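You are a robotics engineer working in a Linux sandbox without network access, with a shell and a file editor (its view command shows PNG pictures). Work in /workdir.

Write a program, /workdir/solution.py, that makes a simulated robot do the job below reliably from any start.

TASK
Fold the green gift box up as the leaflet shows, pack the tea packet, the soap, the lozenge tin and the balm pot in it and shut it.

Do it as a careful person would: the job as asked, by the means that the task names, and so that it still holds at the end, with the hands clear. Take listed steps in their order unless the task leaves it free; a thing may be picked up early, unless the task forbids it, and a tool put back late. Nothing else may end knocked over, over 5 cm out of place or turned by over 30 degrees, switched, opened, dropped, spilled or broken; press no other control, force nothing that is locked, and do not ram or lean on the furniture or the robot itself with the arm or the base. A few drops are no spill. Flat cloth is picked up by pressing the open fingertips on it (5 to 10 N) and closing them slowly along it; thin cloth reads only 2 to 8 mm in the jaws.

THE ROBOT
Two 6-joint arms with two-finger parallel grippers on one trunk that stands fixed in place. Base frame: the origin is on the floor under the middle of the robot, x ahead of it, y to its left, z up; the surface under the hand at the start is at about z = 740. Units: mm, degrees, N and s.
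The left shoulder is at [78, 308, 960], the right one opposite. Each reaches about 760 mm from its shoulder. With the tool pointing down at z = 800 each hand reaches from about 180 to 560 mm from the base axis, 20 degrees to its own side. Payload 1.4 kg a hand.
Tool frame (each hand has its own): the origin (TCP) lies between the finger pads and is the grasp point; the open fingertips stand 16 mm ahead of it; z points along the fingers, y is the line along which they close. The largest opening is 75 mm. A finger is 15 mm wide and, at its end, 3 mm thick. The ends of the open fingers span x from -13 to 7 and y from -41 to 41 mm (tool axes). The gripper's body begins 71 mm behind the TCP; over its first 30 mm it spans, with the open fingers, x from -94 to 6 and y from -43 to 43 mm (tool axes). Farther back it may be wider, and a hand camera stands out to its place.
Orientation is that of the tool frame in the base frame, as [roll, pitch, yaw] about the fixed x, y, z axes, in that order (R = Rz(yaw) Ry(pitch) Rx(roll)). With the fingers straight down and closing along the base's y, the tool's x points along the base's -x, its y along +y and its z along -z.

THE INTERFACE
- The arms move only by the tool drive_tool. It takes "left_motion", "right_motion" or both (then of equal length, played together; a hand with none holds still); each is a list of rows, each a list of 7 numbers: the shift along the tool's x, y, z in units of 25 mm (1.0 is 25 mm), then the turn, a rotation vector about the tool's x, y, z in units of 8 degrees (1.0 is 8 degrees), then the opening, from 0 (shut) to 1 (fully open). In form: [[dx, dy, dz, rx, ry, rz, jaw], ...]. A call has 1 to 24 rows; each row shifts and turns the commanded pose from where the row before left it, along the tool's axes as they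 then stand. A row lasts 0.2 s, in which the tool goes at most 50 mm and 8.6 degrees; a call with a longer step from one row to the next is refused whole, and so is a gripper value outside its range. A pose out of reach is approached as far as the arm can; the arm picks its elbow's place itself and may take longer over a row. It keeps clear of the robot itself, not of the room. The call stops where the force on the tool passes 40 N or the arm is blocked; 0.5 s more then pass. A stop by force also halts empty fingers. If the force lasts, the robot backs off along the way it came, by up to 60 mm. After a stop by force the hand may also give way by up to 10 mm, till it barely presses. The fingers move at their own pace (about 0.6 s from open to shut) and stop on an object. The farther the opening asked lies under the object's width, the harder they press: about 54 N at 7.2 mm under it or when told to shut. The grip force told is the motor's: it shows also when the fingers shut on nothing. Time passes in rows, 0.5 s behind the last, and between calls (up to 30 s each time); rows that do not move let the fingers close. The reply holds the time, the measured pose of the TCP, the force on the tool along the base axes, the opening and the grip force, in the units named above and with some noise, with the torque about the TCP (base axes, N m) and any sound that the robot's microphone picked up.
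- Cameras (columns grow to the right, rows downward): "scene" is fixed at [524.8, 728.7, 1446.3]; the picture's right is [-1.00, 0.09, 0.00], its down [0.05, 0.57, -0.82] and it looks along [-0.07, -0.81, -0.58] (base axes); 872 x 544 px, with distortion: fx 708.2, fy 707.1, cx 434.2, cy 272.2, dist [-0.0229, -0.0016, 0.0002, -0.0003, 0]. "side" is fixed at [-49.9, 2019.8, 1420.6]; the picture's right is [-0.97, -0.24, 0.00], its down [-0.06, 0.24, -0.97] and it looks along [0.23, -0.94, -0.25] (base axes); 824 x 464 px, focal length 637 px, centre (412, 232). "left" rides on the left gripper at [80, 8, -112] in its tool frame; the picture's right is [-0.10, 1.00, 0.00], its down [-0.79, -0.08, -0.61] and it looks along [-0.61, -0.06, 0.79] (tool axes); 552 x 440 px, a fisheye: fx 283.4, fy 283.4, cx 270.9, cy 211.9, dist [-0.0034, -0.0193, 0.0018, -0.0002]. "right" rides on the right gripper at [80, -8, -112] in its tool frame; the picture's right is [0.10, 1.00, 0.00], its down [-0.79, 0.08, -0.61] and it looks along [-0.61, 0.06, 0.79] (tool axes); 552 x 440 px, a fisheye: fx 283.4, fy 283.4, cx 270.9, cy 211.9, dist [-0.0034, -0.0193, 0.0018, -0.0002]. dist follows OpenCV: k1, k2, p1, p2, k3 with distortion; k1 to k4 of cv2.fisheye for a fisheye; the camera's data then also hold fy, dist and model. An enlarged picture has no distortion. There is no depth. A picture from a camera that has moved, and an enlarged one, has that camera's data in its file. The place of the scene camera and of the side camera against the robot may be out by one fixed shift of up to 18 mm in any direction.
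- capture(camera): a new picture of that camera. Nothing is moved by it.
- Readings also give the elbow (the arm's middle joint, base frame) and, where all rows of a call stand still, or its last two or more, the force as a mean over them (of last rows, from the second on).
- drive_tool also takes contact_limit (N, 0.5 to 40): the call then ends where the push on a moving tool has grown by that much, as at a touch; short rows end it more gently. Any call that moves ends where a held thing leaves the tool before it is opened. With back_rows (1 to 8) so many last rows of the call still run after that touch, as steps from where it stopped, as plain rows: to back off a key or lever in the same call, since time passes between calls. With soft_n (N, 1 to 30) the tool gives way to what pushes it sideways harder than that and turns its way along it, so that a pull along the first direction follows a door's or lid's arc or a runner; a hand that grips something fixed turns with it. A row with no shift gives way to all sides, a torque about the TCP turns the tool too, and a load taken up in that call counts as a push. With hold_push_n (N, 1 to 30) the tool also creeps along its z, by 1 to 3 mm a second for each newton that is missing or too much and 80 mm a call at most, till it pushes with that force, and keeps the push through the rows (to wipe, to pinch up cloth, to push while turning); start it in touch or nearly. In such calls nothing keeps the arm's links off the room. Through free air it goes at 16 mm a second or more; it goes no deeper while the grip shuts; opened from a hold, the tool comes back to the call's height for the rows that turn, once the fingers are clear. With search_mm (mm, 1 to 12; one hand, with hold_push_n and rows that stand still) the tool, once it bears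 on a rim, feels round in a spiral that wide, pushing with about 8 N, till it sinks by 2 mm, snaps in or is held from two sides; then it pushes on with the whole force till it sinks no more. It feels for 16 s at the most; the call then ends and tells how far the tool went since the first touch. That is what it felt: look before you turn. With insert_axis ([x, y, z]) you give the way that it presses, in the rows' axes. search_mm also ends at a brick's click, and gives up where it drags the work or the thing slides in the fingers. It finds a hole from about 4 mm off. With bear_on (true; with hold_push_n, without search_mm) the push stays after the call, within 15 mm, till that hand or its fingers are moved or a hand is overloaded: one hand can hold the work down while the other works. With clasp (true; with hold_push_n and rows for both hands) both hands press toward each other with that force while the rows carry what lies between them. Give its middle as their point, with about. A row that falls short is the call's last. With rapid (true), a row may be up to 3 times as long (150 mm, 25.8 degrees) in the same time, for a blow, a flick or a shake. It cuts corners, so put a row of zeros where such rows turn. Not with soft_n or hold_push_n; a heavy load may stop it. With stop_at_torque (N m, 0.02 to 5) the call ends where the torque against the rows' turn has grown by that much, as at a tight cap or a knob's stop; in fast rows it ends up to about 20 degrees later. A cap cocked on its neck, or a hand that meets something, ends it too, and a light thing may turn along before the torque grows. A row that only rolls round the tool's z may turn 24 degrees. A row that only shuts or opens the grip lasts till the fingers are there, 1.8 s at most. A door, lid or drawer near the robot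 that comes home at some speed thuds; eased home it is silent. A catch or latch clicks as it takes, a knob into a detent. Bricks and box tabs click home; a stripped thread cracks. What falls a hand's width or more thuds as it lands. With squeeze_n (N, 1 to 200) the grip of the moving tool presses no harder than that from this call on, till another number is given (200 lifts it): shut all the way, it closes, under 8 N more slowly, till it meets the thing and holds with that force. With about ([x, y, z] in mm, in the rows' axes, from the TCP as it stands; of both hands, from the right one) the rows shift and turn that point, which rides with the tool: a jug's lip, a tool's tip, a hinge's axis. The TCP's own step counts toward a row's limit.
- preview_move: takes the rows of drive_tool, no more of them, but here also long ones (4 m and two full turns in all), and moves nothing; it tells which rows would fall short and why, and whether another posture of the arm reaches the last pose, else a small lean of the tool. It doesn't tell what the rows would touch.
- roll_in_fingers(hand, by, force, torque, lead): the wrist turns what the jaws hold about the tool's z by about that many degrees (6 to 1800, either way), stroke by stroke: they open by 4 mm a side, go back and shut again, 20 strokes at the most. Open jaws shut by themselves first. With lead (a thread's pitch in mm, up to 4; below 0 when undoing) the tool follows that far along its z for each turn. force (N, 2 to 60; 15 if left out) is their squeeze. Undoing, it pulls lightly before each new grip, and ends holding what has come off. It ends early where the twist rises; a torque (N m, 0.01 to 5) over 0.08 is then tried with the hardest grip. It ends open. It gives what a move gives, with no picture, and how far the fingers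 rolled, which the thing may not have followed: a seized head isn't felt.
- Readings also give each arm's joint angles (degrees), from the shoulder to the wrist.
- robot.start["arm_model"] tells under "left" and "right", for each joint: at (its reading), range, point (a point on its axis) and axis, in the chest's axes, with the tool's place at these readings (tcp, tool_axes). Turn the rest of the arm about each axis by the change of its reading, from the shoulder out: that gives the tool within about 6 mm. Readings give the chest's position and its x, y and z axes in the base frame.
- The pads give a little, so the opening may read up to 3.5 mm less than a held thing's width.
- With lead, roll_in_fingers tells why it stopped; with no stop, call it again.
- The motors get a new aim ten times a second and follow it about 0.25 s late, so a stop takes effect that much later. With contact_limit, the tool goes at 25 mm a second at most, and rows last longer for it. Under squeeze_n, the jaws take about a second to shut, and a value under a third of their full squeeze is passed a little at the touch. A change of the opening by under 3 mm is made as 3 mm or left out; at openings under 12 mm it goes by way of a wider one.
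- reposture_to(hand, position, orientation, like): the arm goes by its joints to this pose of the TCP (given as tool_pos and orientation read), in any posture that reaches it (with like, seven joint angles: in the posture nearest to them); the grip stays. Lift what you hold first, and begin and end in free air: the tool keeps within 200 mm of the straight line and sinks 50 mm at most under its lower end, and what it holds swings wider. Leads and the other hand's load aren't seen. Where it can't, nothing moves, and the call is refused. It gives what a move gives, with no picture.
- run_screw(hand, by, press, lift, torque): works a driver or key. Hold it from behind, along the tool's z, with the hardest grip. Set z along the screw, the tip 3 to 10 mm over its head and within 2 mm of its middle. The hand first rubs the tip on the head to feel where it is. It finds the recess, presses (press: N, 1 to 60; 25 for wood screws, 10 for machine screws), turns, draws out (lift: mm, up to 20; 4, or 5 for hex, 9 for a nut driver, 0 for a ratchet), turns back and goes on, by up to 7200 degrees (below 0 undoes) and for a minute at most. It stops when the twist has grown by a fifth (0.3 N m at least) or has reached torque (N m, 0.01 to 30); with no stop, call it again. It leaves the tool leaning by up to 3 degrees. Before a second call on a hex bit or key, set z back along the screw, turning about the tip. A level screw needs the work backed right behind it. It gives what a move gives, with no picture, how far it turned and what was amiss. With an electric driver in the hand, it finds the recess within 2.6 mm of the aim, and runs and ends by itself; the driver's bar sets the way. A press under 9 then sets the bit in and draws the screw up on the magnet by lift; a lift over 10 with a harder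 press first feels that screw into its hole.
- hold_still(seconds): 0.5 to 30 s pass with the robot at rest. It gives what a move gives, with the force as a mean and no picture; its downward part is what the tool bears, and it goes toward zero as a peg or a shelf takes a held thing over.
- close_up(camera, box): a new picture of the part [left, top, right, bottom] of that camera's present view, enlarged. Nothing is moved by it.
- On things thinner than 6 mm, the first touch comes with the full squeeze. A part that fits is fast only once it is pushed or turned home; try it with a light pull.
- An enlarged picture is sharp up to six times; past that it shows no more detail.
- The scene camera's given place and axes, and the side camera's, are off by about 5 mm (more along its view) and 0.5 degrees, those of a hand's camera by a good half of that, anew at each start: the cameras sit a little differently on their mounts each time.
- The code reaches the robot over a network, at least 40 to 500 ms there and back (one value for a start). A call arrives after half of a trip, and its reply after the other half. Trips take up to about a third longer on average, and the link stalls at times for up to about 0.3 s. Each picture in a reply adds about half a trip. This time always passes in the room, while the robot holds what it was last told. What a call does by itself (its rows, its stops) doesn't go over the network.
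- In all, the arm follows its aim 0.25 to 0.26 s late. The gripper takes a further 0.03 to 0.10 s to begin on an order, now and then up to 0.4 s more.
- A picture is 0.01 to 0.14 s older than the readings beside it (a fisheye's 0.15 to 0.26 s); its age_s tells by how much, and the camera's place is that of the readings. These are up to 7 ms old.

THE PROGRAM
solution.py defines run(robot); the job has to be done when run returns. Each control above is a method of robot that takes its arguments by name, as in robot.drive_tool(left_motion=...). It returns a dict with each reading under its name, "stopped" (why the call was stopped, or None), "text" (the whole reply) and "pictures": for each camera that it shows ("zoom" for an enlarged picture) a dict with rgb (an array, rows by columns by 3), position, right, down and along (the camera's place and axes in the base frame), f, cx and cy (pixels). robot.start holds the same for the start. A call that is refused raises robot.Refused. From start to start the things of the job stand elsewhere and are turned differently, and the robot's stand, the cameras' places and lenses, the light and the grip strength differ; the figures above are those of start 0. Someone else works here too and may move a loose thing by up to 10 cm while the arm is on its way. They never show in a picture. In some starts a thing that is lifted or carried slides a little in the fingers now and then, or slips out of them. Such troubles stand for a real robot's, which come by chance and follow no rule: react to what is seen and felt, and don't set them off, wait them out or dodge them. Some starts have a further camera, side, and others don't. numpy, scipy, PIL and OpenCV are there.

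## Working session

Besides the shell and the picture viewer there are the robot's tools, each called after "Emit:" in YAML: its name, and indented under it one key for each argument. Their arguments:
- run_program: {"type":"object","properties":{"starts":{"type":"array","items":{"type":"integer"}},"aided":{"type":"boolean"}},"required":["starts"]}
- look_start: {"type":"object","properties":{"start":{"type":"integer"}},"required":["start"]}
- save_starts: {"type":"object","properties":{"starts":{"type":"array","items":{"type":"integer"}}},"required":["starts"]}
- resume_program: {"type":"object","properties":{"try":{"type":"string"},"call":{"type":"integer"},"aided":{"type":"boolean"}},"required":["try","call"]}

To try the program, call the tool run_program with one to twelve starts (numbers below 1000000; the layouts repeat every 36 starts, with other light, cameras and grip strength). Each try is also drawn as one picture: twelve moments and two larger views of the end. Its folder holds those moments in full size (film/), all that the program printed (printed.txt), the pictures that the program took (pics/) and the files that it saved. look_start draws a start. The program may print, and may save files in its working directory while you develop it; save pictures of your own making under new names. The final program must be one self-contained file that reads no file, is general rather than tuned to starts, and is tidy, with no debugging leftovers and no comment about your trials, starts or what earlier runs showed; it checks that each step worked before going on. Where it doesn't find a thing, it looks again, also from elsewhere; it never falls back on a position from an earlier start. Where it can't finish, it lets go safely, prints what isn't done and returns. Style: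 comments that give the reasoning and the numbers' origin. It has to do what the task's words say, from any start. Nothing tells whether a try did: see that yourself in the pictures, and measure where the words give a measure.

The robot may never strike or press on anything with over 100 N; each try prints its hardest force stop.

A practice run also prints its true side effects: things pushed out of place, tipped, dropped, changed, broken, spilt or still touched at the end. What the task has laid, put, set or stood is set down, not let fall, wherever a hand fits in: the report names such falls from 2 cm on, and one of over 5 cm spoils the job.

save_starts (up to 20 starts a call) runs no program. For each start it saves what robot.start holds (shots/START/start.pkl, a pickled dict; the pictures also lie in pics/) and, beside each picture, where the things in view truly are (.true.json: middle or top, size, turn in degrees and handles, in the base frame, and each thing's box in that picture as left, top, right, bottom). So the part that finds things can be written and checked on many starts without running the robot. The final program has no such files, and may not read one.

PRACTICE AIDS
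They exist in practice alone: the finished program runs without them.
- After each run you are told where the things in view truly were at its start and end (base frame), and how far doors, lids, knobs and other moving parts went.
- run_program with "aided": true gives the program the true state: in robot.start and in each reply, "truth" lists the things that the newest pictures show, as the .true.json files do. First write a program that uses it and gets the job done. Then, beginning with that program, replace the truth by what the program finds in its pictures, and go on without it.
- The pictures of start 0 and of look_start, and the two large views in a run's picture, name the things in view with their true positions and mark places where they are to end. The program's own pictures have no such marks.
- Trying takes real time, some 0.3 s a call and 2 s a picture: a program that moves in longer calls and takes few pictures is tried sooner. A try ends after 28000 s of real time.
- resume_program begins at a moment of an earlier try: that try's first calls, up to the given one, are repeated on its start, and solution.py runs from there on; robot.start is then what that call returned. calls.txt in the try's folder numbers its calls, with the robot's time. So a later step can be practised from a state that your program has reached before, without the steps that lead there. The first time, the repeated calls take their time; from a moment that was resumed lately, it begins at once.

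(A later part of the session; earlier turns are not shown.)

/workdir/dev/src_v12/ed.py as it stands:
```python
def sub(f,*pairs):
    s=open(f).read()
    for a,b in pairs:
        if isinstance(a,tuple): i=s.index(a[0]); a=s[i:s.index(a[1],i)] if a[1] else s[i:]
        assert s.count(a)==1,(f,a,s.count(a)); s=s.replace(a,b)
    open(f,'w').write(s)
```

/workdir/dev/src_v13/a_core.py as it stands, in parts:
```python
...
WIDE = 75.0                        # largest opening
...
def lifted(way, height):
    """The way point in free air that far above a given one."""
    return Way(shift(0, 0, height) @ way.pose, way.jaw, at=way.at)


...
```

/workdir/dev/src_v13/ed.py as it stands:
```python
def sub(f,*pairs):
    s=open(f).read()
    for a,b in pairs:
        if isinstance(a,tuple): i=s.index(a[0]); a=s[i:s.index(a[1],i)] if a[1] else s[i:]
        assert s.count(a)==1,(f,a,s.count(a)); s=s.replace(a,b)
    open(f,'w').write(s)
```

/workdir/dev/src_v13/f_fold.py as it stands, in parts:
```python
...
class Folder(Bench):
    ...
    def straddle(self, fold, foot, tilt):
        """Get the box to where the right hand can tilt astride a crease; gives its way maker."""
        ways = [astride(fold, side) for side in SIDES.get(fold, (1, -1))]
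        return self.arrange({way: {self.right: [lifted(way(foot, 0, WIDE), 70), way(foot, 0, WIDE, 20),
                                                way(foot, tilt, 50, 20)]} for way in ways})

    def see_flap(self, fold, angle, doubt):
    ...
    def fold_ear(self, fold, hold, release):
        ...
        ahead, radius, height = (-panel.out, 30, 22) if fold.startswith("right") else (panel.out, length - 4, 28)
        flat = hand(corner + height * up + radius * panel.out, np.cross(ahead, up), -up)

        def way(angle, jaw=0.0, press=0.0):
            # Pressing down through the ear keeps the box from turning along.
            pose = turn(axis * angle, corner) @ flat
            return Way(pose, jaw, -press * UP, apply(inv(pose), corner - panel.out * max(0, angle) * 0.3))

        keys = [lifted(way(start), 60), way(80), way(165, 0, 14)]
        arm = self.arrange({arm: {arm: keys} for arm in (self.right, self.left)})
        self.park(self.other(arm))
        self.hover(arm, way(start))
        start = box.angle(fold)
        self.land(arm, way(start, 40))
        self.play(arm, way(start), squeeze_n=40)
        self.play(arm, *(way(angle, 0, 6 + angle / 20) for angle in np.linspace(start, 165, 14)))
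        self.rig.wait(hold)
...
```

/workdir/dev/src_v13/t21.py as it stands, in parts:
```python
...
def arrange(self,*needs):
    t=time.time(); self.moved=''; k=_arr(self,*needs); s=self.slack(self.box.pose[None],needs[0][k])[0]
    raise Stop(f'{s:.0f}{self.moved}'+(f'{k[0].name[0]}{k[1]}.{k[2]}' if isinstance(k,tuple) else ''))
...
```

```bash
cd /workdir/src; python3 - <<'E'
from ed import sub
sub('f_fold.py',("""        return self.arrange({way: {self.right: [lifted(way(foot, 0, WIDE), 70), way(foot, 0, WIDE, 20),
                                                way(foot, tilt, 50, 20)]} for way in ways})""",
"""        return self.arrange({way: {self.right: [lifted(way(foot, 0, WIDE), 70), way(foot, 0, WIDE, 20),
                                                way(foot, tilt / 2, 62, 20), way(foot, tilt, 50, 20)]}
                             for way in ways})"""),
("keys = [lifted(way(start), 60), way(80), way(165, 0, 14)]","keys = [lifted(way(start), 60), way(40), way(80), way(120, 0, 12), way(165, 0, 14)]"))
E
(python3 t21.py 087.68 087.104 087.176 & python3 t21.py 086.56 087.92 & python3 t21.py 087.164 087.128 &  python3 t21.py 087.113 087.116; wait) 2>&1 | sed -E 's/\[.*\]//' | cut -c1-600; for s in 128 164; do ./l2 087.$s | grep -E "carry|slide" | awk '{printf "%s:%s%s ", $1, substr($2,1,1), $3}'; echo; done
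```

```text
087.68  f:26>(351,-183,118) ear:21>(336,-146,132) ear:18>(309,-29,213) ear:17>(333,-15,213) inn:15>(318,-143,142) top:25>(345,-171,114) roll:11>(366,-94,152) tab:26>(315,-159,136) lw:24>(315,-19,213) tip:14>(357,-16,219) t:15l15.1 s:15l22.1 l:15l30.0 b:15r30.1 shut:11>(336,-27,181) 7s
087.164  rs:25>(311,-503,176) ear:25>(308,-514,168) ear:25>(281,-491,155) inn:18>(332,-457,172) roll:-2>(338,-234,163) lw:25>(311,-459,142) rw:0>(359,-248,182) f:12>(347,-237,182) t:23>(335,-74,172)l8.1 s:23l15.1 l:23l8.1 b:23r15.1 shut:16>(347,-111,182) 13s
086.56  rs:30>(305,-511,173) ear:25>(278,-483,155) inn:19>(326,-540,170) roll:-1>(347,-240,166) rw:1>(341,-215,184)>(365,-238,179) f:12>(353,-247,179) t:25>(338,-67,174)l8.1 s:25l15.1 l:25l8.1 b:25r15.1 shut:19>(350,-176,179) 13s
087.104  ear:20>(335,-155,134) ear:18>(308,-32,212) ear:18>(332,-18,212) inn:26>(323,-149,139) fro:25>(356,-121,131) roll:14>(362,-96,153) tab:25>(314,-150,142) lw:25>(320,-16,211) tip:15>(356,-19,219) t:16l15.1 s:16l22.1 l:16l30.0 b:16l22.1 shut:12>(329,-24,183) 7s
087.113  ear:27>(450,-289,150) ear:25>(411,-294,163) roll:21>(381,-188,173) rw:25>(405,-188,183) t:32>(390,-168,171)r15.1 s:32r22.1 l:25l30.1 b:32r15.1 shut:25>(375,-173,184) 19s
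087.128  rs:26>(308,-508,174) ear:26>(287,-463,159) inn:10>(329,-174,171)>(344,-162,171) fro:5>(347,-116,171) roll:2>(356,-121,170) tab:26>(335,-121,170) rw:4>(359,-75,180) tip:15>(347,-264,180) t:16r8.1 s:16r22.1 l:7r22.1 b:16r15.1 shut:18>(347,-207,180) 8s
087.176  f:26>(349,-185,116) ear:21>(337,-154,135) ear:18>(310,-31,212) ear:17>(334,-17,212) inn:15>(316,-142,141) top:25>(331,-153,111) roll:10>(367,-96,153) tab:26>(316,-161,137) lw:24>(319,-18,212) tip:14>(358,-18,220) t:15l15.1 s:15l22.1 l:15l37.0 b:15r30.1 shut:12>(331,-24,183) 7s
087.92  rs:30>(302,-515,171) ear:25>(278,-484,154) inn:17>(326,-476,169) roll:1>(341,-201,161) lw:25>(302,-472,138) rw:2>(326,-500,138) f:7>(326,-595,111) tuc:26>(302,-518,141) tip:25>(302,-532,131) t:24>(269,-217,175)>(338,-68,174)l8.1 s:24l15.1 l:24l8.1 b:24r15.1 shut:18>(350,-168,179) 12s
087.116  rs:5 ls:24>(460,-282,206) ear:24>(451,-213,167) roll:25>(436,-168,184) rw:20>(601,-133,136) tip:25>(553,-156,164) t:0>(412,-76,184)r22.1 s:0l15.1 l:0l15.1 b:-3l30.1 shut:26>(427,-101,185) 12s
73:c308,-180,166 97:c349,-156,171 148:c337,-165,171 170:c334,-211,172 199:c303,-284,177 225:c288,-537,161 256:c275,-483,153 306:c332,-190,170 331:c341,-162,169 352:c342,-161,169 426:c344,-116,168 474:c347,-105,171 501:c348,-111,165 561:c335,-110,168 619:c348,-135,182 630:c360,-218,180 663:c354,-229,179 
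63:c309,-176,171 91:c344,-319,172 102:c315,-506,173 166:c312,-513,174 195:c310,-519,167 220:c272,-487,153 269:c273,-498,144 348:c279,-561,148 395:c285,-305,165 407:c344,-248,166 471:c331,-252,170 533:c360,-230,181 559:c357,-229,182 588:c345,-220,182 649:c301,-87,190 
```

```bash
cd /workdir/src; ./l2 087.117 300 400 | cut -c1-160;  ./l2 087.104 0 30 | cut -c1-160; ./l2 087.104 440 490 | cut -c1-160; ./l2 087.68 670 720 | cut -c1-160
```

```text
== 087_start117
300  look r  134/145 441 -291 182  
309  look rs  395/443 442 -297 182  
311  look r  133/138 442 -297 183  
318  look rs  406/448 430 -174 183  
309 carry 432,-171,183 | 427 -176 183
327  look l  121/123 433 -176 184  
342  NOTE stopped in row 7 (left hand):  at 40 N J 56 57 72 25 122 52
309 roll_front !! stopped in row 7 (left hand): the force on th
349  look rs  538/595 432 -167 185  
359  look l  105/115 434 -170 185  
381  NOTE heard: click, click
387  look ls  334/361 437 -167 185  
390  look r  119/137 436 -167 185  
399  look rs  444/531 437 -167 185  
388 press_tabs | 434 -170 184 fro:90 top:83 inn:96 TAB -68.9 -0.22
349 roll_front | 434 -170 184  TAB -68.9 -0.22
399 pinch rw | 434 -169 185 rw:24
end 666 1080.7 real 2441

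== 087_start104
1  look s FAILED 0/0 310 -175 153  PLACE [ 309.  -162.   110.1] 
6  look l FAILED 0/0 160 -180 288  PLACE [ 309.  -162.   110.2] 
6  look s  263/296 302 -160 110  
9  look r  165/197 313 -163 111  
12  look rs  355/439 313 -164 111  
15  look rs  415/454 313 -163 111  
18  look l  157/159 314 -164 111  
21  look ls  335/345 315 -163 110  
25  look tea packet 380 [0.69, 0.64, 0.38, 0.19, 0.16, 0.19, 0.2, 0.25, 0.14] [ 3.  -1.6] -1
25  look soap 380 [0.72, 0.78, 0.51, 0.23, 0.23, 0.2, 0.28, 0.36, 0.29] [ 3.3 -2.2] 2
25  look lozenge tin 380 [0.63, 0.73, 0.46, 0.29, 0.23, 0.23, 0.27, 0.21, 0.13] [ 3.8 -1.7] -1
25  look balm pot 380 [0.65, 0.66, 0.44, 0.18, 0.18, 0.17, 0.1, 0.1, 0.09] [ 4.3 -1.9] 0
26 room [(-50, -113), (40, 457), (123, 523), (-140, 365)]
28  look r  155/156 315 -163 110  
26 pinch rs | 310 -164 110
end 806 1371.5 real 2901

== 087_start104
469  look ls  365/415 376 -93 153  ERR top:-22 inn:31 rs:-5 lfe:-6 
472  look r FAILED 0/0 376 -93 153  ERR top:-22 inn:31 rs:-5 lfe:-6 
474  look rs  277/384 376 -93 153  ERR top:-21 inn:32 rs:-5 rfe:-9 lfe:-5 
483  look rs  286/391 322 -150 142  ERR top:-21 inn:32 rs:-6 rfe:-10 lfe:-6 
470 carry 318,-149,141 | 317 -152 142 fro:90 top:79 inn:100 TAB -68.9 0.22
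485  look r  106/158 322 -150 142  ERR top:-19 inn:31 lfe:-5 
489  NOTE heard: click, click
470 press_tabs | 318 -153 142 top:83 inn:96 TAB -68.9 -0.23
end 806 1371.5 real 2901

== 087_start68
674  look l  216/261 355 -13 219  
676  look soap 30 [0.61, 0.84, 0.42] [3.4 4.5] 0
679  look lozenge tin 30 [0.56, 0.45, 0.38] [0.3 5.3] 0
676 pack lozenge tin !! a finger has landed on something beside the l
696  look rs  517/610 360 -14 219  
700  look lozenge tin 380 [0.57, 0.55, 0.45] [5.  4.1] -1
703  look lozenge tin 30 [0.58, 0.45, 0.38] [5.4 3.1] 0
714  look l  118/130 360 -14 219  
696 pack lozenge tin | 355 -17 219
end 801 1203.7 real 2696
```

```bash
cd /workdir/src; cat mkfinal; ./mkfinal; cp ../solution.py ../dev/final_v14.py; cp -r /workdir/src /workdir/dev/src_v14; wc ../solution.py; python3 -m pyflakes ../solution.py 2>&1 | head; awk 'length>120' ../solution.py | cut -c1-160; cat b_box.py; sed '/^def find_room/,$d' d_goods.py
```

```text
#!/bin/sh
cd /workdir/src && cat [a-h]_*.py > ../solution.py && python3 -m py_compile ../solution.py && wc -l ../solution.py
2054 ../solution.py
  2054  13286 104930 ../solution.py
python3.13: No module named pyflakes
    return np.array([edge, line(left, blank, 280)]), np.array([leaflet, line(-left, goods[[(goods @ left).argmin()]], -55)])
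                ([finger(-61, 61, 20, 3)], [wiper(90, lid, 62, max(1.8, lid / 4 - 15), 2) for lid in np.linspace(AJAR, 82, 8)]),
# --------------------------------------------------------------------------
# The blank
# --------------------------------------------------------------------------
# Its own axes: origin amid the base, y toward the lid, z up. The outlines were
# measured in close-ups of the flat blank. A fold's angle is 0 when flat and 90
# in the finished box.

Panel = namedtuple("Panel", "parent hinge out outline")


def make_panels():
    """Each panel's parent, the middle of its fold, the way it points, its outline."""
    def both(half):
        return half + [(-x, y) for x, y in half[::-1]]

    panels = {
        "base": (None, (0, 0), (1, 0), both([(86.3, -75.6), (86.3, 75.6)])),
        "front": ("base", (0, -75.6), (0, -1), both([(87.2, -124), (87.2, -75.6)])),
        "top": ("front", (0, -124), (0, -1), both([(84.3, -130), (84.3, -124)])),
        "inner": ("top", (0, -130), (0, -1), both(
            [(28.7, -176.7), (31, -179.4), (63, -179.4), (65.3, -176.7), (80.5, -176.7),
             (84.3, -130)])),
        "back": ("base", (0, 75.6), (0, 1), both([(87.2, 75.6), (87.2, 124.3)])),
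        "lid": ("back", (0, 124.3), (0, 1), both([(82.4, 124.3), (82.4, 267.3)])),
        "tuck": ("lid", (0, 267.3), (0, 1), both([(77.4, 267.3), (66.5, 308.6)])),
    }
    for side, s in (("right ", 1), ("left ", -1)):
        for name, parent, (x, y), out, outline in (
            ("side", "base", (86.3, 0), (s, 0),
             [(86.3, -72.7), (134.6, -72.7), (134.6, 72.7), (86.3, 72.7)]),
            ("front ear", side + "side", (110, -72.7), (0, -1),
             [(88.4, -132.8), (123, -132.8), (132.5, -113.7), (132.5, -72.7), (88.4, -72.7)]),
            ("back ear", side + "side", (110, 72.7), (0, 1),
             [(88.4, 72.7), (132.5, 72.7), (132.5, 108.5), (123, 127.8), (88.4, 127.8)]),
            ("wing", "lid", (82.4, 210), (s, 0),
             [(82.4, 130), (88, 132), (95, 137), (104, 146), (115, 160), (124.4, 175),
              (124.4, 245.3), (82.4, 260.6)]),
        ):
            panels[side + name] = (parent, (s * x, y), out, [(s * u, v) for u, v in outline][::s])
    return {name: Panel(parent, np.r_[hinge, 0.0], np.r_[out, 0.0], np.array(outline, float))
            for name, (parent, hinge, out, outline) in panels.items()}


PANELS = make_panels()
NAMES = list(PANELS)
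FOLDS = NAMES[1:]
# The two slots in the base, clockwise since they are holes.
SLOTS = [np.array([(a, -72.2), (a, -67.8), (b, -67.8), (b, -72.2)])
         for a, b in ((30, 63), (-63, -30))]


def lineage(name):
    """The folds between the base and a panel."""
    return [] if name == "base" else lineage(PANELS[name].parent) + [name]


MOVED_BY = np.array([[fold in lineage(name) for fold in FOLDS] for name in NAMES])


def within(outline, points):
    """Which points lie inside a polygon."""
    a, b = outline, np.roll(outline, -1, 0)
    x, y = points[:, 0, None], points[:, 1, None]
    across = (a[:, 1] > y) != (b[:, 1] > y)
    reach = a[:, 0] + (b[:, 0] - a[:, 0]) * (y - a[:, 1]) / (b[:, 1] - a[:, 1] + 1e-12)
    return (across & (x < reach)).sum(1) % 2 == 1


def edge_points(spacing=4.0):
    """Points round the flat panels: their outward normals, panels, and whether the card ends there."""
    points, normals, owners = [], [], []
    for owner, outline in [*enumerate(p.outline for p in PANELS.values()), *((0, s) for s in SLOTS)]:
        for a, b in zip(outline, np.roll(outline, -1, 0)):
            count = int((np.linalg.norm(b - a) - 2) / spacing)
            along = unit(b - a)
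            for k in range(count):
                points.append([*((a + b) / 2 + along * spacing * (k - (count - 1) / 2)), 0])
                normals.append([along[1], -along[0], 0])
                owners.append(owner)
    points, normals, owners = map(np.array, (points, normals, owners))
    beside = points + 0.3 * normals
    joined = (np.any([within(panel.outline, beside) for panel in PANELS.values()], 0)
              & ~np.any([within(slot, beside) for slot in SLOTS], 0))
    return points, normals, owners, ~joined


EDGE_POINTS, EDGE_NORMALS, EDGE_OWNERS, EDGE_IS_CUT = edge_points()


def panel_poses(pose, angles):
    """For each panel, the pose that takes its flat outline to where it is."""
    poses = {"base": pose}
    for name, angle in zip(FOLDS, angles):
        panel = PANELS[name]
        poses[name] = poses[panel.parent] @ turn(np.cross(panel.out, UP) * angle, panel.hinge)
    return np.array(list(poses.values()))


def showing_edges(poses, eye, focal, chosen):
    """Of the chosen edge points, those at which green ends as seen from `eye`.

    That is where no panel hides the point, and either no panel lies behind it
    or the card's brown core shows at least a pixel wide. Gives the points, the
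    directions along their edges, and their indices.
    """
    index = np.flatnonzero(chosen)
    own = poses[EDGE_OWNERS[index]]
    points = np.einsum("nij,nj->ni", own[:, :3, :3], EDGE_POINTS[index]) + own[:, :3, 3]
    normals = np.einsum("nij,nj->ni", own[:, :3, :3], EDGE_NORMALS[index])
    sight = unit(eye - points)
    slant = (own[:, :3, 2] * sight).sum(1)
    faces = own[:, :3, 2] * np.sign(slant)[:, None]
    points = points + HALF * faces
    per_mm = focal / np.linalg.norm(eye - points, axis=1)
    core = EDGE_IS_CUT[index] & (2 * HALF * (normals * sight).sum(1) * per_mm > 1)
    along = np.cross(faces, normals)
    beside = points + unit(np.cross(along, sight)) * (2 / per_mm)[:, None]
    hidden = np.abs(slant) < 0.1   # a face seen edge-on shows no green
    backed = np.zeros(len(index), bool)
    for k, (pose, panel) in enumerate(zip(poses, PANELS.values())):
        start, ends = (eye - pose[:3, 3]) @ pose[:3, :3], (beside - pose[:3, 3]) @ pose[:3, :3]
        part = start[2] / (start[2] - ends[:, 2] + 1e-9)
        hit = within(panel.outline, start + (ends - start) * part[:, None])
        hit &= (part > 0) & (EDGE_OWNERS[index] != k)
        hidden |= hit & (part < 1.01)
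        backed |= hit
    shows = ~hidden & (core | ~backed)
    return points[shows], along[shows], index[shows]


# --------------------------------------------------------------------------
# The goods and the table
# --------------------------------------------------------------------------

BOARD = TABLE + 8   # top of the board on which the goods lie
LEVELS = (BOARD, TABLE + 1, TABLE + 21)   # on it, on the table or the card, on one another
# Size, less rounded edges; range of hues; least depth of colour in dim and in bright light; the
# brightness past which that colour can't be told from sunlit wood; place in the box; grip.
# The places leave 16 mm for a finger before and behind each thing, and keep the lid's flaps free.
Good = namedtuple("Good", "name size hues depths bleached place squeeze")
GOODS = [Good("tea packet", (66, 46, 20), (56, 105), (0.25, 0.13), 195, (28, 30), 10),
         Good("soap", (60, 42, 20), (-100, -20), (0.06, 0.01), 230, (-36, -25), 15),
         Good("lozenge tin", (56.5, 37, 17.5), (-15, 13), (0.2, 0.02), 225, (35, -28), 15),
         Good("balm pot", (44.5, 44.5, 18.5), (-170, -100), (0.08, 0.02), 205, (-42, 32), 15)]


def likeness(picture, good):
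    """How much each pixel is of this thing's colour: 0 to 1, and a half where bleached."""
    # Sun and glare wash a colour out, but hardly change its hue.
    rgb = cv2.GaussianBlur(picture.rgb, (0, 0), 0.7)
    tint = np.moveaxis(-np.diff(rgb), 2, 0) / (rgb.sum(2) + 15)   # red less green, green less blue
    hue, least = heading(*tint), np.interp(rgb.max(2), (80, 250), good.depths)
    like = (np.clip(0.5 + np.minimum(hue - good.hues[0], good.hues[1] - hue) / 10, 0, 1)
            * np.clip(0.5 + (np.hypot(*tint) - least) / np.minimum(least, 0.07), 0, 1))
    return np.float32(np.maximum(like, np.clip(0.25 + (rgb[..., 1] - good.bleached) / 60, 0, 0.5)))


def good_outline(good):
    """Points round the foot of a thing, and their outward normals."""
    length, width, _ = good.size
    if length == width:
        normals = np.array([(cos(angle), sin(angle), 0) for angle in range(0, 360, 15)])
        return normals * width / 2, normals
    normals = np.repeat([(1, 0, 0), (0, 1, 0), (-1, 0, 0), (0, -1, 0)], 6, 0)
    along = np.cross(UP, normals) * np.tile(np.linspace(-0.8, 0.8, 6), 4)[:, None]
    return (normals + along) * good.size / 2, normals


def fit_good(pictures, likes, good, near, most=90):
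    """The pose of a thing's foot within 18 mm and `most` degrees of a guess, and how much of its outline shows."""
    flat_points, flat_normals = good_outline(good)
    steps = np.linspace(-1, 1, 13)
    slides = np.array(corners(steps, steps, [0.0]))
    for reach, swing in ((18, most), (6, most / 4), (2, most / 16)):
        scores = np.zeros((len(steps), len(slides)))
        seen = np.full_like(scores, 8)   # a few points in view prove little
        for row, step in enumerate(steps):
            pose = near @ turn(UP * step * swing)
            points, normals = apply(pose, flat_points), flat_normals @ pose[:3, :3].T
            for picture, like in zip(pictures, likes):
                # The outline is the foot on the near side and the top on the far one.
                far = ((picture.pose[:3, 3] - points) * normals).sum(1) < 0
                rim = points + np.outer(far, pose[:3, 2]) * good.size[2] + reach * (slides @ near[:3, :3].T)[:, None]
                for offset in np.array([1, 2, 4]) * max(1, reach / 12, 0.8 / picture.per_mm(near[:3, 3])):
                    inner, outer = (picture.pixels(rim + s * offset * normals) for s in (-1, 1))
                    clear = picture.clear[picture.cells(outer)]
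                    scores[row] += ((picture.sample(like, inner) - picture.sample(like, outer)) * clear).sum(1)
                    seen[row] += clear.sum(1)
        # Outline that is in view but has no edge counts for less than outline that is hidden.
        best = np.unravel_index((scores - 0.2 * seen).argmax(), scores.shape)
        near = near @ shift(*reach * slides[best[1]]) @ turn(UP * steps[best[0]] * swing)
    return near, scores[best] / seen[best]


def fit_depth(picture, good, near):
    """The same from one close picture, in which the thing's size tells how far off it is."""
    likes, most = [likeness(picture, good)], 24 * (good.size[0] > good.size[1])
    near, _ = fit_good([picture], likes, good, near, most)
    sight = near[:3, 3] + 10 * UP - picture.pose[:3, 3]
    rises = np.linspace(-12.5, 12.5, 11)   # the hand's height may be out by about that
    poses, shares = zip(*(fit_good([picture], likes, good, shift(*sight / sight[2] * rise) @ near, most / 4)
                          for rise in rises))
    scores = shares - (rises / 45) ** 2
    pose = poses[scores.argmax()]
    pose[:3, 3] = np.average(poses, 0, np.maximum(0, scores - scores.max() + 0.06))[:3, 3]
    return pose, scores.max()


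def find_good(pictures, good, centre, reach, likely=None):
    """The pose of a thing that lies within reach of `centre`, or None.

    In doubt it lies at the height of `centre`, and near the point `likely`.
    """
    def merit(fit):
        place = fit[0][:3, 3]
        return (fit[1] - min(0.2, abs(place[2] - centre[2]) / 35)
                - (0 if likely is None else np.linalg.norm(place - likely) / 800))

    cell = 4.0
    span = np.arange(-reach - 60, reach + 60, cell)
    grid = np.stack(np.meshgrid(span, span, [0.0]), -1)[:, :, 0] + centre
    likes = [likeness(picture, good) for picture in pictures]
    plan, seen = 0, 0.01
    for picture, like in zip(pictures, likes):
        at = picture.pixels(grid + UP * good.size[2] / 2)
        plan += picture.sample(like * picture.clear, at)
        seen += picture.sample(np.float32(picture.clear), at)
    # A patch of the thing's size stands out; a large cloth of its colour does not.
    patch = cv2.blur(plan / seen, (9, 9)) - 1.3 * cv2.blur(plan / seen, (31, 31))
    patch[np.linalg.norm(grid - centre, axis=2) > reach] = -1
    fits = []
    while len(fits) < 9 and patch.max() > 0.1:
        spot = grid[np.unravel_index(patch.argmax(), patch.shape)]
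        patch[np.linalg.norm(grid - spot, axis=2) < 45] = -1
        fits += [fit_good(pictures, likes, good, shift(*spot[:2], level)) for level in LEVELS]
    pose, _ = max((fit for fit in fits if fit[1] > 0.25), key=merit, default=(None, 0))
    return pose


def find_border(pictures, mix, points, angles, gaps):
    """The straight line on the table at which its wood ends, as (nx, ny, 0, -distance); or None.

    The wood is the higher in that `mix` of the colours' logarithms. The line's
    normal has one of the angles, and one of the gaps parts it from the points.
    """
    tones = [np.log(cv2.GaussianBlur(picture.rgb, (0, 0), 1) + 5) @ np.float32(mix) for picture in pictures]
    best = (8, None)   # as much as 160 mm of a clear border in one picture
    for angle in angles:
        normal = np.array([cos(angle), sin(angle), 0])
        distances = (points @ normal).min() - gaps
        line = np.outer(np.arange(-600, 600, 10), np.cross(UP, normal)) + UP * TABLE
        scores = 0
        for picture, tone in zip(pictures, tones):
            inner, outer = (picture.pixels(line + np.outer(distances + s, normal)[:, None]) for s in (7, -7))
            step = np.clip(picture.sample(tone, inner) - picture.sample(tone, outer), -0.5, 0.5)
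            scores += (step * picture.clear[picture.cells(inner)] * picture.clear[picture.cells(outer)]).sum(1)
        if scores.max() > best[0]:
            best = scores.max(), np.r_[normal, -distances[scores.argmax()]]
    return best[1]
```

Emit:
run_program:
  starts: [200,201,202,203,204,205,206,207,208,209,210,212]

```text
start 200: the program ran to its end; ended at 1558 s after 926 calls; force stops 2, the hardest at 40 N; side effects: none; picture: runs/088_start200/film.png
truly, at the start (base frame, mm): green gift box middle [286.0, -210.0, 741.0], turned -178.0 degrees; tea packet middle [242.0, 127.0, 758.0], turned -115.0 degrees; green gift box inside top [286.0, -212.0, 742.0], turned -178.0 degrees; soap middle [285.0, 213.0, 758.0], turned -115.0 degrees; lozenge tin middle [360.0, 175.0, 757.0], turned -115.0 degrees; balm pot middle [317.0, 90.0, 757.0], turned -117.0 degrees; green gift box front wall middle [283.0, -110.0, 741.0], turned to -0.0 degrees (shut 90.0, open 0.0); green gift box wall top middle [282.0, -83.0, 741.0], turned to -0.0 degrees (shut 90.0, open 0.0); green gift box inner wall middle [282.0, -56.0, 741.0], turned to -0.0 degrees (shut 90.0, open 0.0); goods board middle [301.0, 151.0, 744.0], turned -117.0 degrees; green gift box left front ear middle [393.0, -105.0, 741.0], turned to -0.0 degrees (shut 90.0, open 0.0); green gift box left side middle [397.0, -207.0, 741.0], turned to 0.0 degrees (shut 90.0, open 0.0); green gift box right front ear middle [173.0, -111.0, 741.0], turned to -0.0 degrees (shut 90.0, open 0.0); green gift box right side middle [175.0, -213.0, 741.0], turned to 0.0 degrees (shut 90.0, open 0.0); green gift box back wall middle [289.0, -310.0, 741.0], turned to -0.0 degrees (shut 90.0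, open 0.0); green gift box left back ear middle [399.0, -306.0, 741.0], turned to 0.0 degrees (shut 90.0, open 0.0)
truly, at the end (base frame, mm): green gift box middle [326.0, -245.0, 741.0], turned -174.0 degrees; tea packet middle [304.0, -279.0, 752.0], turned -173.0 degrees; green gift box inside top [327.0, -247.0, 742.0], turned -174.0 degrees; soap middle [361.0, -219.0, 752.0], turned -174.0 degrees; lozenge tin middle [289.0, -223.0, 751.0], turned -174.0 degrees; balm pot middle [369.0, -275.0, 752.0], turned -165.0 degrees; green gift box right back ear middle [274.0, -324.0, 765.0], turned to 89.7 degrees (shut 90.0, open 0.0); green gift box back wall middle [334.0, -322.0, 766.0], turned to 87.7 degrees (shut 90.0, open 0.0); green gift box left back ear middle [393.0, -312.0, 765.0], turned to 89.6 degrees (shut 90.0, open 0.0); green gift box lid middle [327.0, -252.0, 787.0], turned to 94.9 degrees (shut 90.0, open 0.0); green gift box right lid wing middle [247.0, -257.0, 768.0], turned to 96.8 degrees (shut 90.0, open 0.0); green gift box right side middle [241.0, -254.0, 766.0], turned to 89.9 degrees (shut 90.0, open 0.0); green gift box left lid wing middle [407.0, -241.0, 768.0], turned to 96.2 degrees (shut 90.0, open 0.0); green gift box left side middle [412.0, -237.0, 766.0], turned to 89.7 degrees (shut 90.0, open 0.0); goods board middle [301.0, 151.0, 744.0], turned -117.0 degrees; green gift box wall top middle [319.0, -173.0, 790.0], turned to 87.7 degrees (shut 90.0, open 0.0)
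truly, parts that move: green gift box front wall turns from 90 (shut) to 0 (open) degrees: -0 at the start, -0.1 to 90.6 on the way, 89.4 at the end; green gift box wall top turns from 90 (shut) to 0 (open) degrees: -0 at the start, -0 to 110.5 on the way, 87.7 at the end; green gift box inner wall turns from 90 (shut) to 0 (open) degrees: -0 at the start, -0.1 to 95.7 on the way, 91.4 at the end; green gift box left front ear turns from 90 (shut) to 0 (open) degrees: -0 at the start, -15.5 to 160.9 on the way, 89.6 at the end; green gift box left side turns from 90 (shut) to 0 (open) degrees: 0 at the start, 0 to 145.4 on the way, 89.7 at the end; green gift box right front ear turns from 90 (shut) to 0 (open) degrees: -0 at the start, -27.8 to 160.6 on the way, 89.6 at the end; green gift box right side turns from 90 (shut) to 0 (open) degrees: 0 at the start, 0 to 150.2 on the way, 89.9 at the end; green gift box back wall turns from 90 (shut) to 0 (open) degrees: -0 at the start, -0.5 to 90.6 on the way, 87.7 at the end
Trying again: a hand fell short of its way
Trying again: stopped in row 5 (right hand): the force on the tool passed its limit at 40 N (the readings are from after the stop); the commanded pose is now the measured one
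Trying again: stopped in row 1 (right hand): the force on the tool passed its limit at 40 N (the readings are from after the stop); the commanded pose is now the measured one
The box is folded, packed and shut.

start 201: the program ran to its end; ended at 1139 s after 668 calls; force stops 0; side effects: none; picture: runs/088_start201/film.png
truly, at the start (base frame, mm): green gift box middle [465.0, -195.0, 741.0], turned 159.0 degrees; tea packet middle [421.0, 52.0, 758.0], turned -83.0 degrees; green gift box inside top [464.0, -197.0, 742.0], turned 159.0 degrees; soap middle [412.0, 148.0, 758.0], turned -83.0 degrees; lozenge tin middle [496.0, 155.0, 757.0], turned -83.0 degrees; balm pot middle [505.0, 59.0, 757.0], turned -85.0 degrees; goods board middle [459.0, 104.0, 744.0], turned -85.0 degrees; green gift box right side middle [361.0, -156.0, 741.0], turned to 0.0 degrees (shut 90.0, open 0.0); green gift box right front ear middle [398.0, -61.0, 741.0], turned to -0.0 degrees (shut 90.0, open 0.0); green gift box right back ear middle [326.0, -249.0, 741.0], turned to 0.0 degrees (shut 90.0, open 0.0); green gift box front wall middle [501.0, -102.0, 741.0], turned to -0.0 degrees (shut 90.0, open 0.0); green gift box back wall middle [429.0, -289.0, 741.0], turned to -0.0 degrees (shut 90.0, open 0.0); green gift box wall top middle [510.0, -77.0, 741.0], turned to -0.0 degrees (shut 90.0, open 0.0); green gift box right lid wing middle [299.0, -345.0, 741.0], turned to 0.0 degrees (shut 90.0, open 0.0); green gift box inner wall middle [520.0, -52.0, 741.0], turned to -0.0 degrees (shut 90.0, open 0.0); yellow t-shirt middle [666.0, 200.0, 774.0], its own corners (two of the hem, then the upper outer ends) [[605.0, 196.0, 742.0], [662.0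, 203.0, 741.0], [701.0, 107.0, 741.0], [622.0, 270.0, 741.0]], the middle of its top edge [749.0, 187.0, 742.0], 19% lying open
truly, at the end (base frame, mm): green gift box middle [386.0, -110.0, 741.0], turned 170.0 degrees; tea packet middle [355.0, -135.0, 752.0], turned 170.0 degrees; green gift box inside top [386.0, -111.0, 742.0], turned 170.0 degrees; soap middle [425.0, -92.0, 752.0], turned -10.0 degrees; lozenge tin middle [356.0, -80.0, 751.0], turned -10.0 degrees; balm pot middle [419.0, -148.0, 752.0], turned -135.0 degrees; green gift box back wall middle [373.0, -185.0, 766.0], turned to 87.7 degrees (shut 90.0, open 0.0); green gift box right back ear middle [315.0, -171.0, 765.0], turned to 90.0 degrees (shut 90.0, open 0.0); green gift box left back ear middle [432.0, -191.0, 766.0], turned to 90.5 degrees (shut 90.0, open 0.0); goods board middle [458.0, 103.0, 744.0], turned -85.0 degrees; green gift box lid middle [385.0, -116.0, 787.0], turned to 94.6 degrees (shut 90.0, open 0.0); green gift box right lid wing middle [307.0, -100.0, 768.0], turned to 97.4 degrees (shut 90.0, open 0.0); green gift box right side middle [301.0, -95.0, 766.0], turned to 89.7 degrees (shut 90.0, open 0.0); green gift box left lid wing middle [464.0, -127.0, 768.0], turned to 97.3 degrees (shut 90.0, open 0.0); green gift box left side middle [471.0, -125.0, 766.0], turned to 89.6 degrees (shut 90.0, open 0.0); green gift box right front ear middle [342.0, -28.0, 766.0], turned to 89.6 degrees (shut 90.0, open 0.0)
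truly, parts that move: green gift box right side turns from 90 (shut) to 0 (open) degrees: 0 at the start, 0 to 141.3 on the way, 89.7 at the end; green gift box right front ear turns from 90 (shut) to 0 (open) degrees: -0 at the start, -11.4 to 160.2 on the way, 89.6 at the end; green gift box right back ear turns from 90 (shut) to 0 (open) degrees: 0 at the start, -11.3 to 161.8 on the way, 90 at the end; green gift box front wall turns from 90 (shut) to 0 (open) degrees: -0 at the start, -0.2 to 95.4 on the way, 89.5 at the end; green gift box back wall turns from 90 (shut) to 0 (open) degrees: -0 at the start, -0.4 to 90.5 on the way, 87.7 at the end; green gift box wall top turns from 90 (shut) to 0 (open) degrees: -0 at the start, -0 to 98 on the way, 83.8 at the end; green gift box right lid wing turns from 90 (shut) to 0 (open) degrees: 0 at the start, 0 to 172 on the way, 97.4 at the end; green gift box inner wall turns from 90 (shut) to 0 (open) degrees: -0 at the start, -0 to 108.2 on the way, 95.3 at the end
The box is folded, packed and shut.

start 202: the program ran to its end; ended at 1076 s after 713 calls; force stops 0; side effects: none; picture: runs/088_start202/film.png
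truly, at the start (base frame, mm): green gift box middle [503.0, -239.0, 741.0], turned -146.0 degrees; tea packet middle [466.0, 39.0, 758.0], turned -94.0 degrees; green gift box inside top [504.0, -240.0, 742.0], turned -146.0 degrees; soap middle [476.0, 135.0, 758.0], turned -94.0 degrees; lozenge tin middle [560.0, 126.0, 757.0], turned -94.0 degrees; balm pot middle [550.0, 31.0, 757.0], turned -96.0 degrees; green gift box right front ear middle [354.0, -215.0, 741.0], turned to -0.0 degrees (shut 90.0, open 0.0); green gift box inner wall middle [417.0, -111.0, 741.0], turned to -0.0 degrees (shut 90.0, open 0.0); green gift box wall top middle [432.0, -133.0, 741.0], turned to -0.0 degrees (shut 90.0, open 0.0); green gift box front wall middle [447.0, -155.0, 741.0], turned to -0.0 degrees (shut 90.0, open 0.0); green gift box right side middle [411.0, -300.0, 741.0], turned to 0.0 degrees (shut 90.0, open 0.0); green gift box left front ear middle [538.0, -92.0, 741.0], turned to -0.0 degrees (shut 90.0, open 0.0); green gift box right back ear middle [466.0, -382.0, 741.0], turned to 0.0 degrees (shut 90.0, open 0.0); green gift box left side middle [595.0, -177.0, 741.0], turned to 0.0 degrees (shut 90.0, open 0.0); goods board middle [513.0, 83.0, 744.0], turned -96.0 degrees; green gift box back wall middle [558.0, -322.0, 741.0], turned to -0.0 degrees (shut 90.0, open 0.0)
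truly, at the end (base frame, mm): green gift box middle [421.0, -113.0, 741.0], turned -179.0 degrees; tea packet middle [394.0, -147.0, 752.0], turned -179.0 degrees; green gift box inside top [421.0, -114.0, 742.0], turned -179.0 degrees; soap middle [460.0, -89.0, 752.0], turned 1.0 degrees; lozenge tin middle [384.0, -88.0, 751.0], turned 1.0 degrees; balm pot middle [461.0, -145.0, 752.0], turned -126.0 degrees; green gift box right back ear middle [362.0, -187.0, 765.0], turned to 89.7 degrees (shut 90.0, open 0.0); green gift box back wall middle [422.0, -189.0, 766.0], turned to 87.7 degrees (shut 90.0, open 0.0); green gift box left back ear middle [482.0, -185.0, 766.0], turned to 90.1 degrees (shut 90.0, open 0.0); green gift box right lid wing middle [340.0, -118.0, 768.0], turned to 94.9 degrees (shut 90.0, open 0.0); green gift box right side middle [335.0, -114.0, 766.0], turned to 90.2 degrees (shut 90.0, open 0.0); green gift box lid middle [421.0, -119.0, 787.0], turned to 94.7 degrees (shut 90.0, open 0.0); goods board middle [513.0, 82.0, 744.0], turned -96.0 degrees; green gift box left lid wing middle [501.0, -115.0, 768.0], turned to 96.0 degrees (shut 90.0, open 0.0); green gift box left side middle [507.0, -111.0, 766.0], turned to 89.6 degrees (shut 90.0, open 0.0); green gift box right front ear middle [363.0, -41.0, 765.0], turned to 89.6 degrees (shut 90.0, open 0.0)
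truly, parts that move: green gift box right front ear turns from 90 (shut) to 0 (open) degrees: -0 at the start, -8.2 to 160.4 on the way, 89.6 at the end; green gift box inner wall turns from 90 (shut) to 0 (open) degrees: -0 at the start, -0 to 108.3 on the way, 96.1 at the end; green gift box wall top turns from 90 (shut) to 0 (open) degrees: -0 at the start, -0 to 100.9 on the way, 83.1 at the end; green gift box front wall turns from 90 (shut) to 0 (open) degrees: -0 at the start, -0.1 to 99.2 on the way, 89.5 at the end; green gift box right side turns from 90 (shut) to 0 (open) degrees: 0 at the start, 0 to 139.8 on the way, 90.2 at the end; green gift box left front ear turns from 90 (shut) to 0 (open) degrees: -0 at the start, -5 to 161 on the way, 89.6 at the end; green gift box right back ear turns from 90 (shut) to 0 (open) degrees: 0 at the start, -8.2 to 157.7 on the way, 89.7 at the end; green gift box left side turns from 90 (shut) to 0 (open) degrees: 0 at the start, 0 to 138.2 on the way, 89.6 at the end
The box is folded, packed and shut.

start 203: the program ran to its end; ended at 1005 s after 663 calls; force stops 1, the hardest at 40 N; side effects: none; picture: runs/088_start203/film.png
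truly, at the start (base frame, mm): green gift box middle [466.0, -237.0, 741.0], turned 171.0 degrees; tea packet middle [422.0, 7.0, 758.0], turned -91.0 degrees; green gift box inside top [466.0, -239.0, 742.0], turned 171.0 degrees; soap middle [428.0, 103.0, 758.0], turned -91.0 degrees; lozenge tin middle [512.0, 98.0, 757.0], turned -91.0 degrees; balm pot middle [506.0, 2.0, 757.0], turned -93.0 degrees; green gift box right side middle [357.0, -219.0, 741.0], turned to 0.0 degrees (shut 90.0, open 0.0); green gift box right front ear middle [374.0, -119.0, 741.0], turned to -0.0 degrees (shut 90.0, open 0.0); green gift box right back ear middle [341.0, -317.0, 741.0], turned to 0.0 degrees (shut 90.0, open 0.0); green gift box front wall middle [482.0, -138.0, 741.0], turned to -0.0 degrees (shut 90.0, open 0.0); green gift box back wall middle [450.0, -336.0, 741.0], turned to -0.0 degrees (shut 90.0, open 0.0); green gift box wall top middle [487.0, -112.0, 741.0], turned to -0.0 degrees (shut 90.0, open 0.0); green gift box inner wall middle [491.0, -85.0, 741.0], turned to -0.0 degrees (shut 90.0, open 0.0); green gift box right lid wing middle [334.0, -417.0, 741.0], turned to 0.0 degrees (shut 90.0, open 0.0); green gift box lid middle [434.0, -430.0, 741.0], turned to 0.0 degrees (shut 90.0, open 0.0); green gift box left side middle [575.0, -255.0, 741.0], turned to 0.0 degrees (shut 90.0, open 0.0)
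truly, at the end (base frame, mm): green gift box middle [390.0, -163.0, 741.0], turned -178.0 degrees; tea packet middle [367.0, -195.0, 752.0], turned -179.0 degrees; green gift box inside top [390.0, -164.0, 742.0], turned -178.0 degrees; soap middle [424.0, -141.0, 752.0], turned -179.0 degrees; lozenge tin middle [355.0, -136.0, 751.0], turned 2.0 degrees; balm pot middle [429.0, -197.0, 752.0], turned -129.0 degrees; green gift box right back ear middle [333.0, -237.0, 765.0], turned to 90.3 degrees (shut 90.0, open 0.0); green gift box back wall middle [392.0, -239.0, 766.0], turned to 87.6 degrees (shut 90.0, open 0.0); green gift box left back ear middle [451.0, -233.0, 765.0], turned to 91.5 degrees (shut 90.0, open 0.0); green gift box right lid wing middle [310.0, -168.0, 769.0], turned to 97.2 degrees (shut 90.0, open 0.0); green gift box right side middle [304.0, -165.0, 766.0], turned to 89.7 degrees (shut 90.0, open 0.0); green gift box lid middle [390.0, -169.0, 788.0], turned to 93.9 degrees (shut 90.0, open 0.0); green gift box left lid wing middle [471.0, -164.0, 769.0], turned to 95.7 degrees (shut 90.0, open 0.0); green gift box left side middle [476.0, -160.0, 766.0], turned to 91.5 degrees (shut 90.0, open 0.0); green gift box right front ear middle [331.0, -91.0, 766.0], turned to 89.6 degrees (shut 90.0, open 0.0); green gift box wall top middle [388.0, -90.0, 790.0], turned to 85.2 degrees (shut 90.0, open 0.0)
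truly, parts that move: green gift box right side turns from 90 (shut) to 0 (open) degrees: 0 at the start, 0 to 145 on the way, 89.7 at the end; green gift box right front ear turns from 90 (shut) to 0 (open) degrees: -0 at the start, -20.2 to 159.2 on the way, 89.6 at the end; green gift box right back ear turns from 90 (shut) to 0 (open) degrees: 0 at the start, -20.2 to 159.5 on the way, 90.3 at the end; green gift box front wall turns from 90 (shut) to 0 (open) degrees: -0 at the start, -0.1 to 90.6 on the way, 89.4 at the end; green gift box back wall turns from 90 (shut) to 0 (open) degrees: -0 at the start, -0.2 to 90.6 on the way, 87.6 at the end; green gift box wall top turns from 90 (shut) to 0 (open) degrees: -0 at the start, -0 to 109.3 on the way, 85.2 at the end; green gift box inner wall turns from 90 (shut) to 0 (open) degrees: -0 at the start, -0 to 108.7 on the way, 93.9 at the end; green gift box right lid wing turns from 90 (shut) to 0 (open) degrees: 0 at the start, 0 to 172 on the way, 97.2 at the end
Trying again: stopped in row 10 (right hand): the force on the tool passed its limit at 40 N (the readings are from after the stop); the commanded pose is now the measured one
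Trying again: a finger has landed on something beside the tea packet
The box is folded, packed and shut.

start 204: the program ran to its end; ended at 1188 s after 698 calls; force stops 0; side effects: none; picture: runs/088_start204/film.png
truly, at the start (base frame, mm): green gift box middle [485.0, -245.0, 741.0], turned -158.0 degrees; tea packet middle [447.0, 50.0, 758.0], turned -92.0 degrees; green gift box inside top [485.0, -246.0, 742.0], turned -158.0 degrees; soap middle [453.0, 146.0, 758.0], turned -92.0 degrees; lozenge tin middle [537.0, 140.0, 757.0], turned -92.0 degrees; balm pot middle [531.0, 45.0, 757.0], turned -94.0 degrees; green gift box right front ear middle [344.0, -192.0, 741.0], turned to -0.0 degrees (shut 90.0, open 0.0); green gift box right side middle [382.0, -287.0, 741.0], turned to 0.0 degrees (shut 90.0, open 0.0); green gift box front wall middle [447.0, -152.0, 741.0], turned to -0.0 degrees (shut 90.0, open 0.0); green gift box wall top middle [437.0, -127.0, 741.0], turned to -0.0 degrees (shut 90.0, open 0.0); green gift box inner wall middle [427.0, -102.0, 741.0], turned to -0.0 degrees (shut 90.0, open 0.0); green gift box right back ear middle [420.0, -378.0, 741.0], turned to 0.0 degrees (shut 90.0, open 0.0); green gift box back wall middle [522.0, -337.0, 741.0], turned to -0.0 degrees (shut 90.0, open 0.0); green gift box left front ear middle [548.0, -109.0, 741.0], turned to -0.0 degrees (shut 90.0, open 0.0); goods board middle [492.0, 95.0, 744.0], turned -94.0 degrees; green gift box left side middle [587.0, -203.0, 741.0], turned to 0.0 degrees (shut 90.0, open 0.0)
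truly, at the end (base frame, mm): green gift box middle [407.0, -110.0, 741.0], turned -179.0 degrees; tea packet middle [383.0, -143.0, 752.0], turned -179.0 degrees; green gift box inside top [407.0, -112.0, 742.0], turned -179.0 degrees; soap middle [446.0, -85.0, 752.0], turned 1.0 degrees; lozenge tin middle [370.0, -85.0, 751.0], turned 1.0 degrees; balm pot middle [448.0, -144.0, 752.0], turned -128.0 degrees; green gift box right back ear middle [349.0, -185.0, 765.0], turned to 89.5 degrees (shut 90.0, open 0.0); green gift box back wall middle [409.0, -187.0, 766.0], turned to 87.7 degrees (shut 90.0, open 0.0); green gift box left back ear middle [469.0, -182.0, 765.0], turned to 89.6 degrees (shut 90.0, open 0.0); green gift box right lid wing middle [327.0, -116.0, 768.0], turned to 96.6 degrees (shut 90.0, open 0.0); green gift box lid middle [407.0, -116.0, 787.0], turned to 94.9 degrees (shut 90.0, open 0.0); green gift box right side middle [321.0, -112.0, 766.0], turned to 90.0 degrees (shut 90.0, open 0.0); goods board middle [492.0, 93.0, 744.0], turned -93.0 degrees; green gift box left lid wing middle [487.0, -112.0, 768.0], turned to 96.6 degrees (shut 90.0, open 0.0); green gift box left side middle [494.0, -108.0, 766.0], turned to 89.6 degrees (shut 90.0, open 0.0); green gift box right front ear middle [348.0, -39.0, 765.0], turned to 89.6 degrees (shut 90.0, open 0.0)
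truly, parts that move: green gift box right front ear turns from 90 (shut) to 0 (open) degrees: -0 at the start, -13.4 to 159.6 on the way, 89.6 at the end; green gift box right side turns from 90 (shut) to 0 (open) degrees: 0 at the start, 0 to 143.2 on the way, 90 at the end; green gift box front wall turns from 90 (shut) to 0 (open) degrees: -0 at the start, -0.1 to 90.6 on the way, 89.4 at the end; green gift box wall top turns from 90 (shut) to 0 (open) degrees: -0 at the start, -0 to 105.1 on the way, 85.8 at the end; green gift box inner wall turns from 90 (shut) to 0 (open) degrees: -0 at the start, -0 to 108.2 on the way, 93.4 at the end; green gift box right back ear turns from 90 (shut) to 0 (open) degrees: 0 at the start, -13.3 to 157.2 on the way, 89.5 at the end; green gift box back wall turns from 90 (shut) to 0 (open) degrees: -0 at the start, -0.6 to 90.5 on the way, 87.7 at the end; green gift box left front ear turns from 90 (shut) to 0 (open) degrees: -0 at the start, -24.5 to 162.5 on the way, 89.6 at the end
The box is folded, packed and shut.

start 205: the program ran to its end; ended at 1053 s after 625 calls; force stops 0; side effects: none; picture: runs/088_start205/film.png
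truly, at the start (base frame, mm): green gift box middle [424.0, -193.0, 741.0], turned -171.0 degrees; tea packet middle [394.0, 82.0, 758.0], turned -92.0 degrees; green gift box inside top [425.0, -194.0, 742.0], turned -171.0 degrees; soap middle [400.0, 178.0, 758.0], turned -92.0 degrees; lozenge tin middle [484.0, 173.0, 757.0], turned -92.0 degrees; balm pot middle [478.0, 77.0, 757.0], turned -94.0 degrees; green gift box right front ear middle [299.0, -109.0, 741.0], turned to -0.0 degrees (shut 90.0, open 0.0); green gift box right side middle [315.0, -210.0, 741.0], turned to 0.0 degrees (shut 90.0, open 0.0); green gift box front wall middle [409.0, -94.0, 741.0], turned to -0.0 degrees (shut 90.0, open 0.0); green gift box wall top middle [405.0, -67.0, 741.0], turned to -0.0 degrees (shut 90.0, open 0.0); goods board middle [439.0, 128.0, 744.0], turned -94.0 degrees; green gift box inner wall middle [401.0, -41.0, 741.0], turned to -0.0 degrees (shut 90.0, open 0.0); green gift box right back ear middle [331.0, -308.0, 741.0], turned to 0.0 degrees (shut 90.0, open 0.0); green gift box left front ear middle [518.0, -75.0, 741.0], turned to -0.0 degrees (shut 90.0, open 0.0); green gift box back wall middle [440.0, -291.0, 741.0], turned to -0.0 degrees (shut 90.0, open 0.0); green gift box left side middle [534.0, -175.0, 741.0], turned to 0.0 degrees (shut 90.0, open 0.0)
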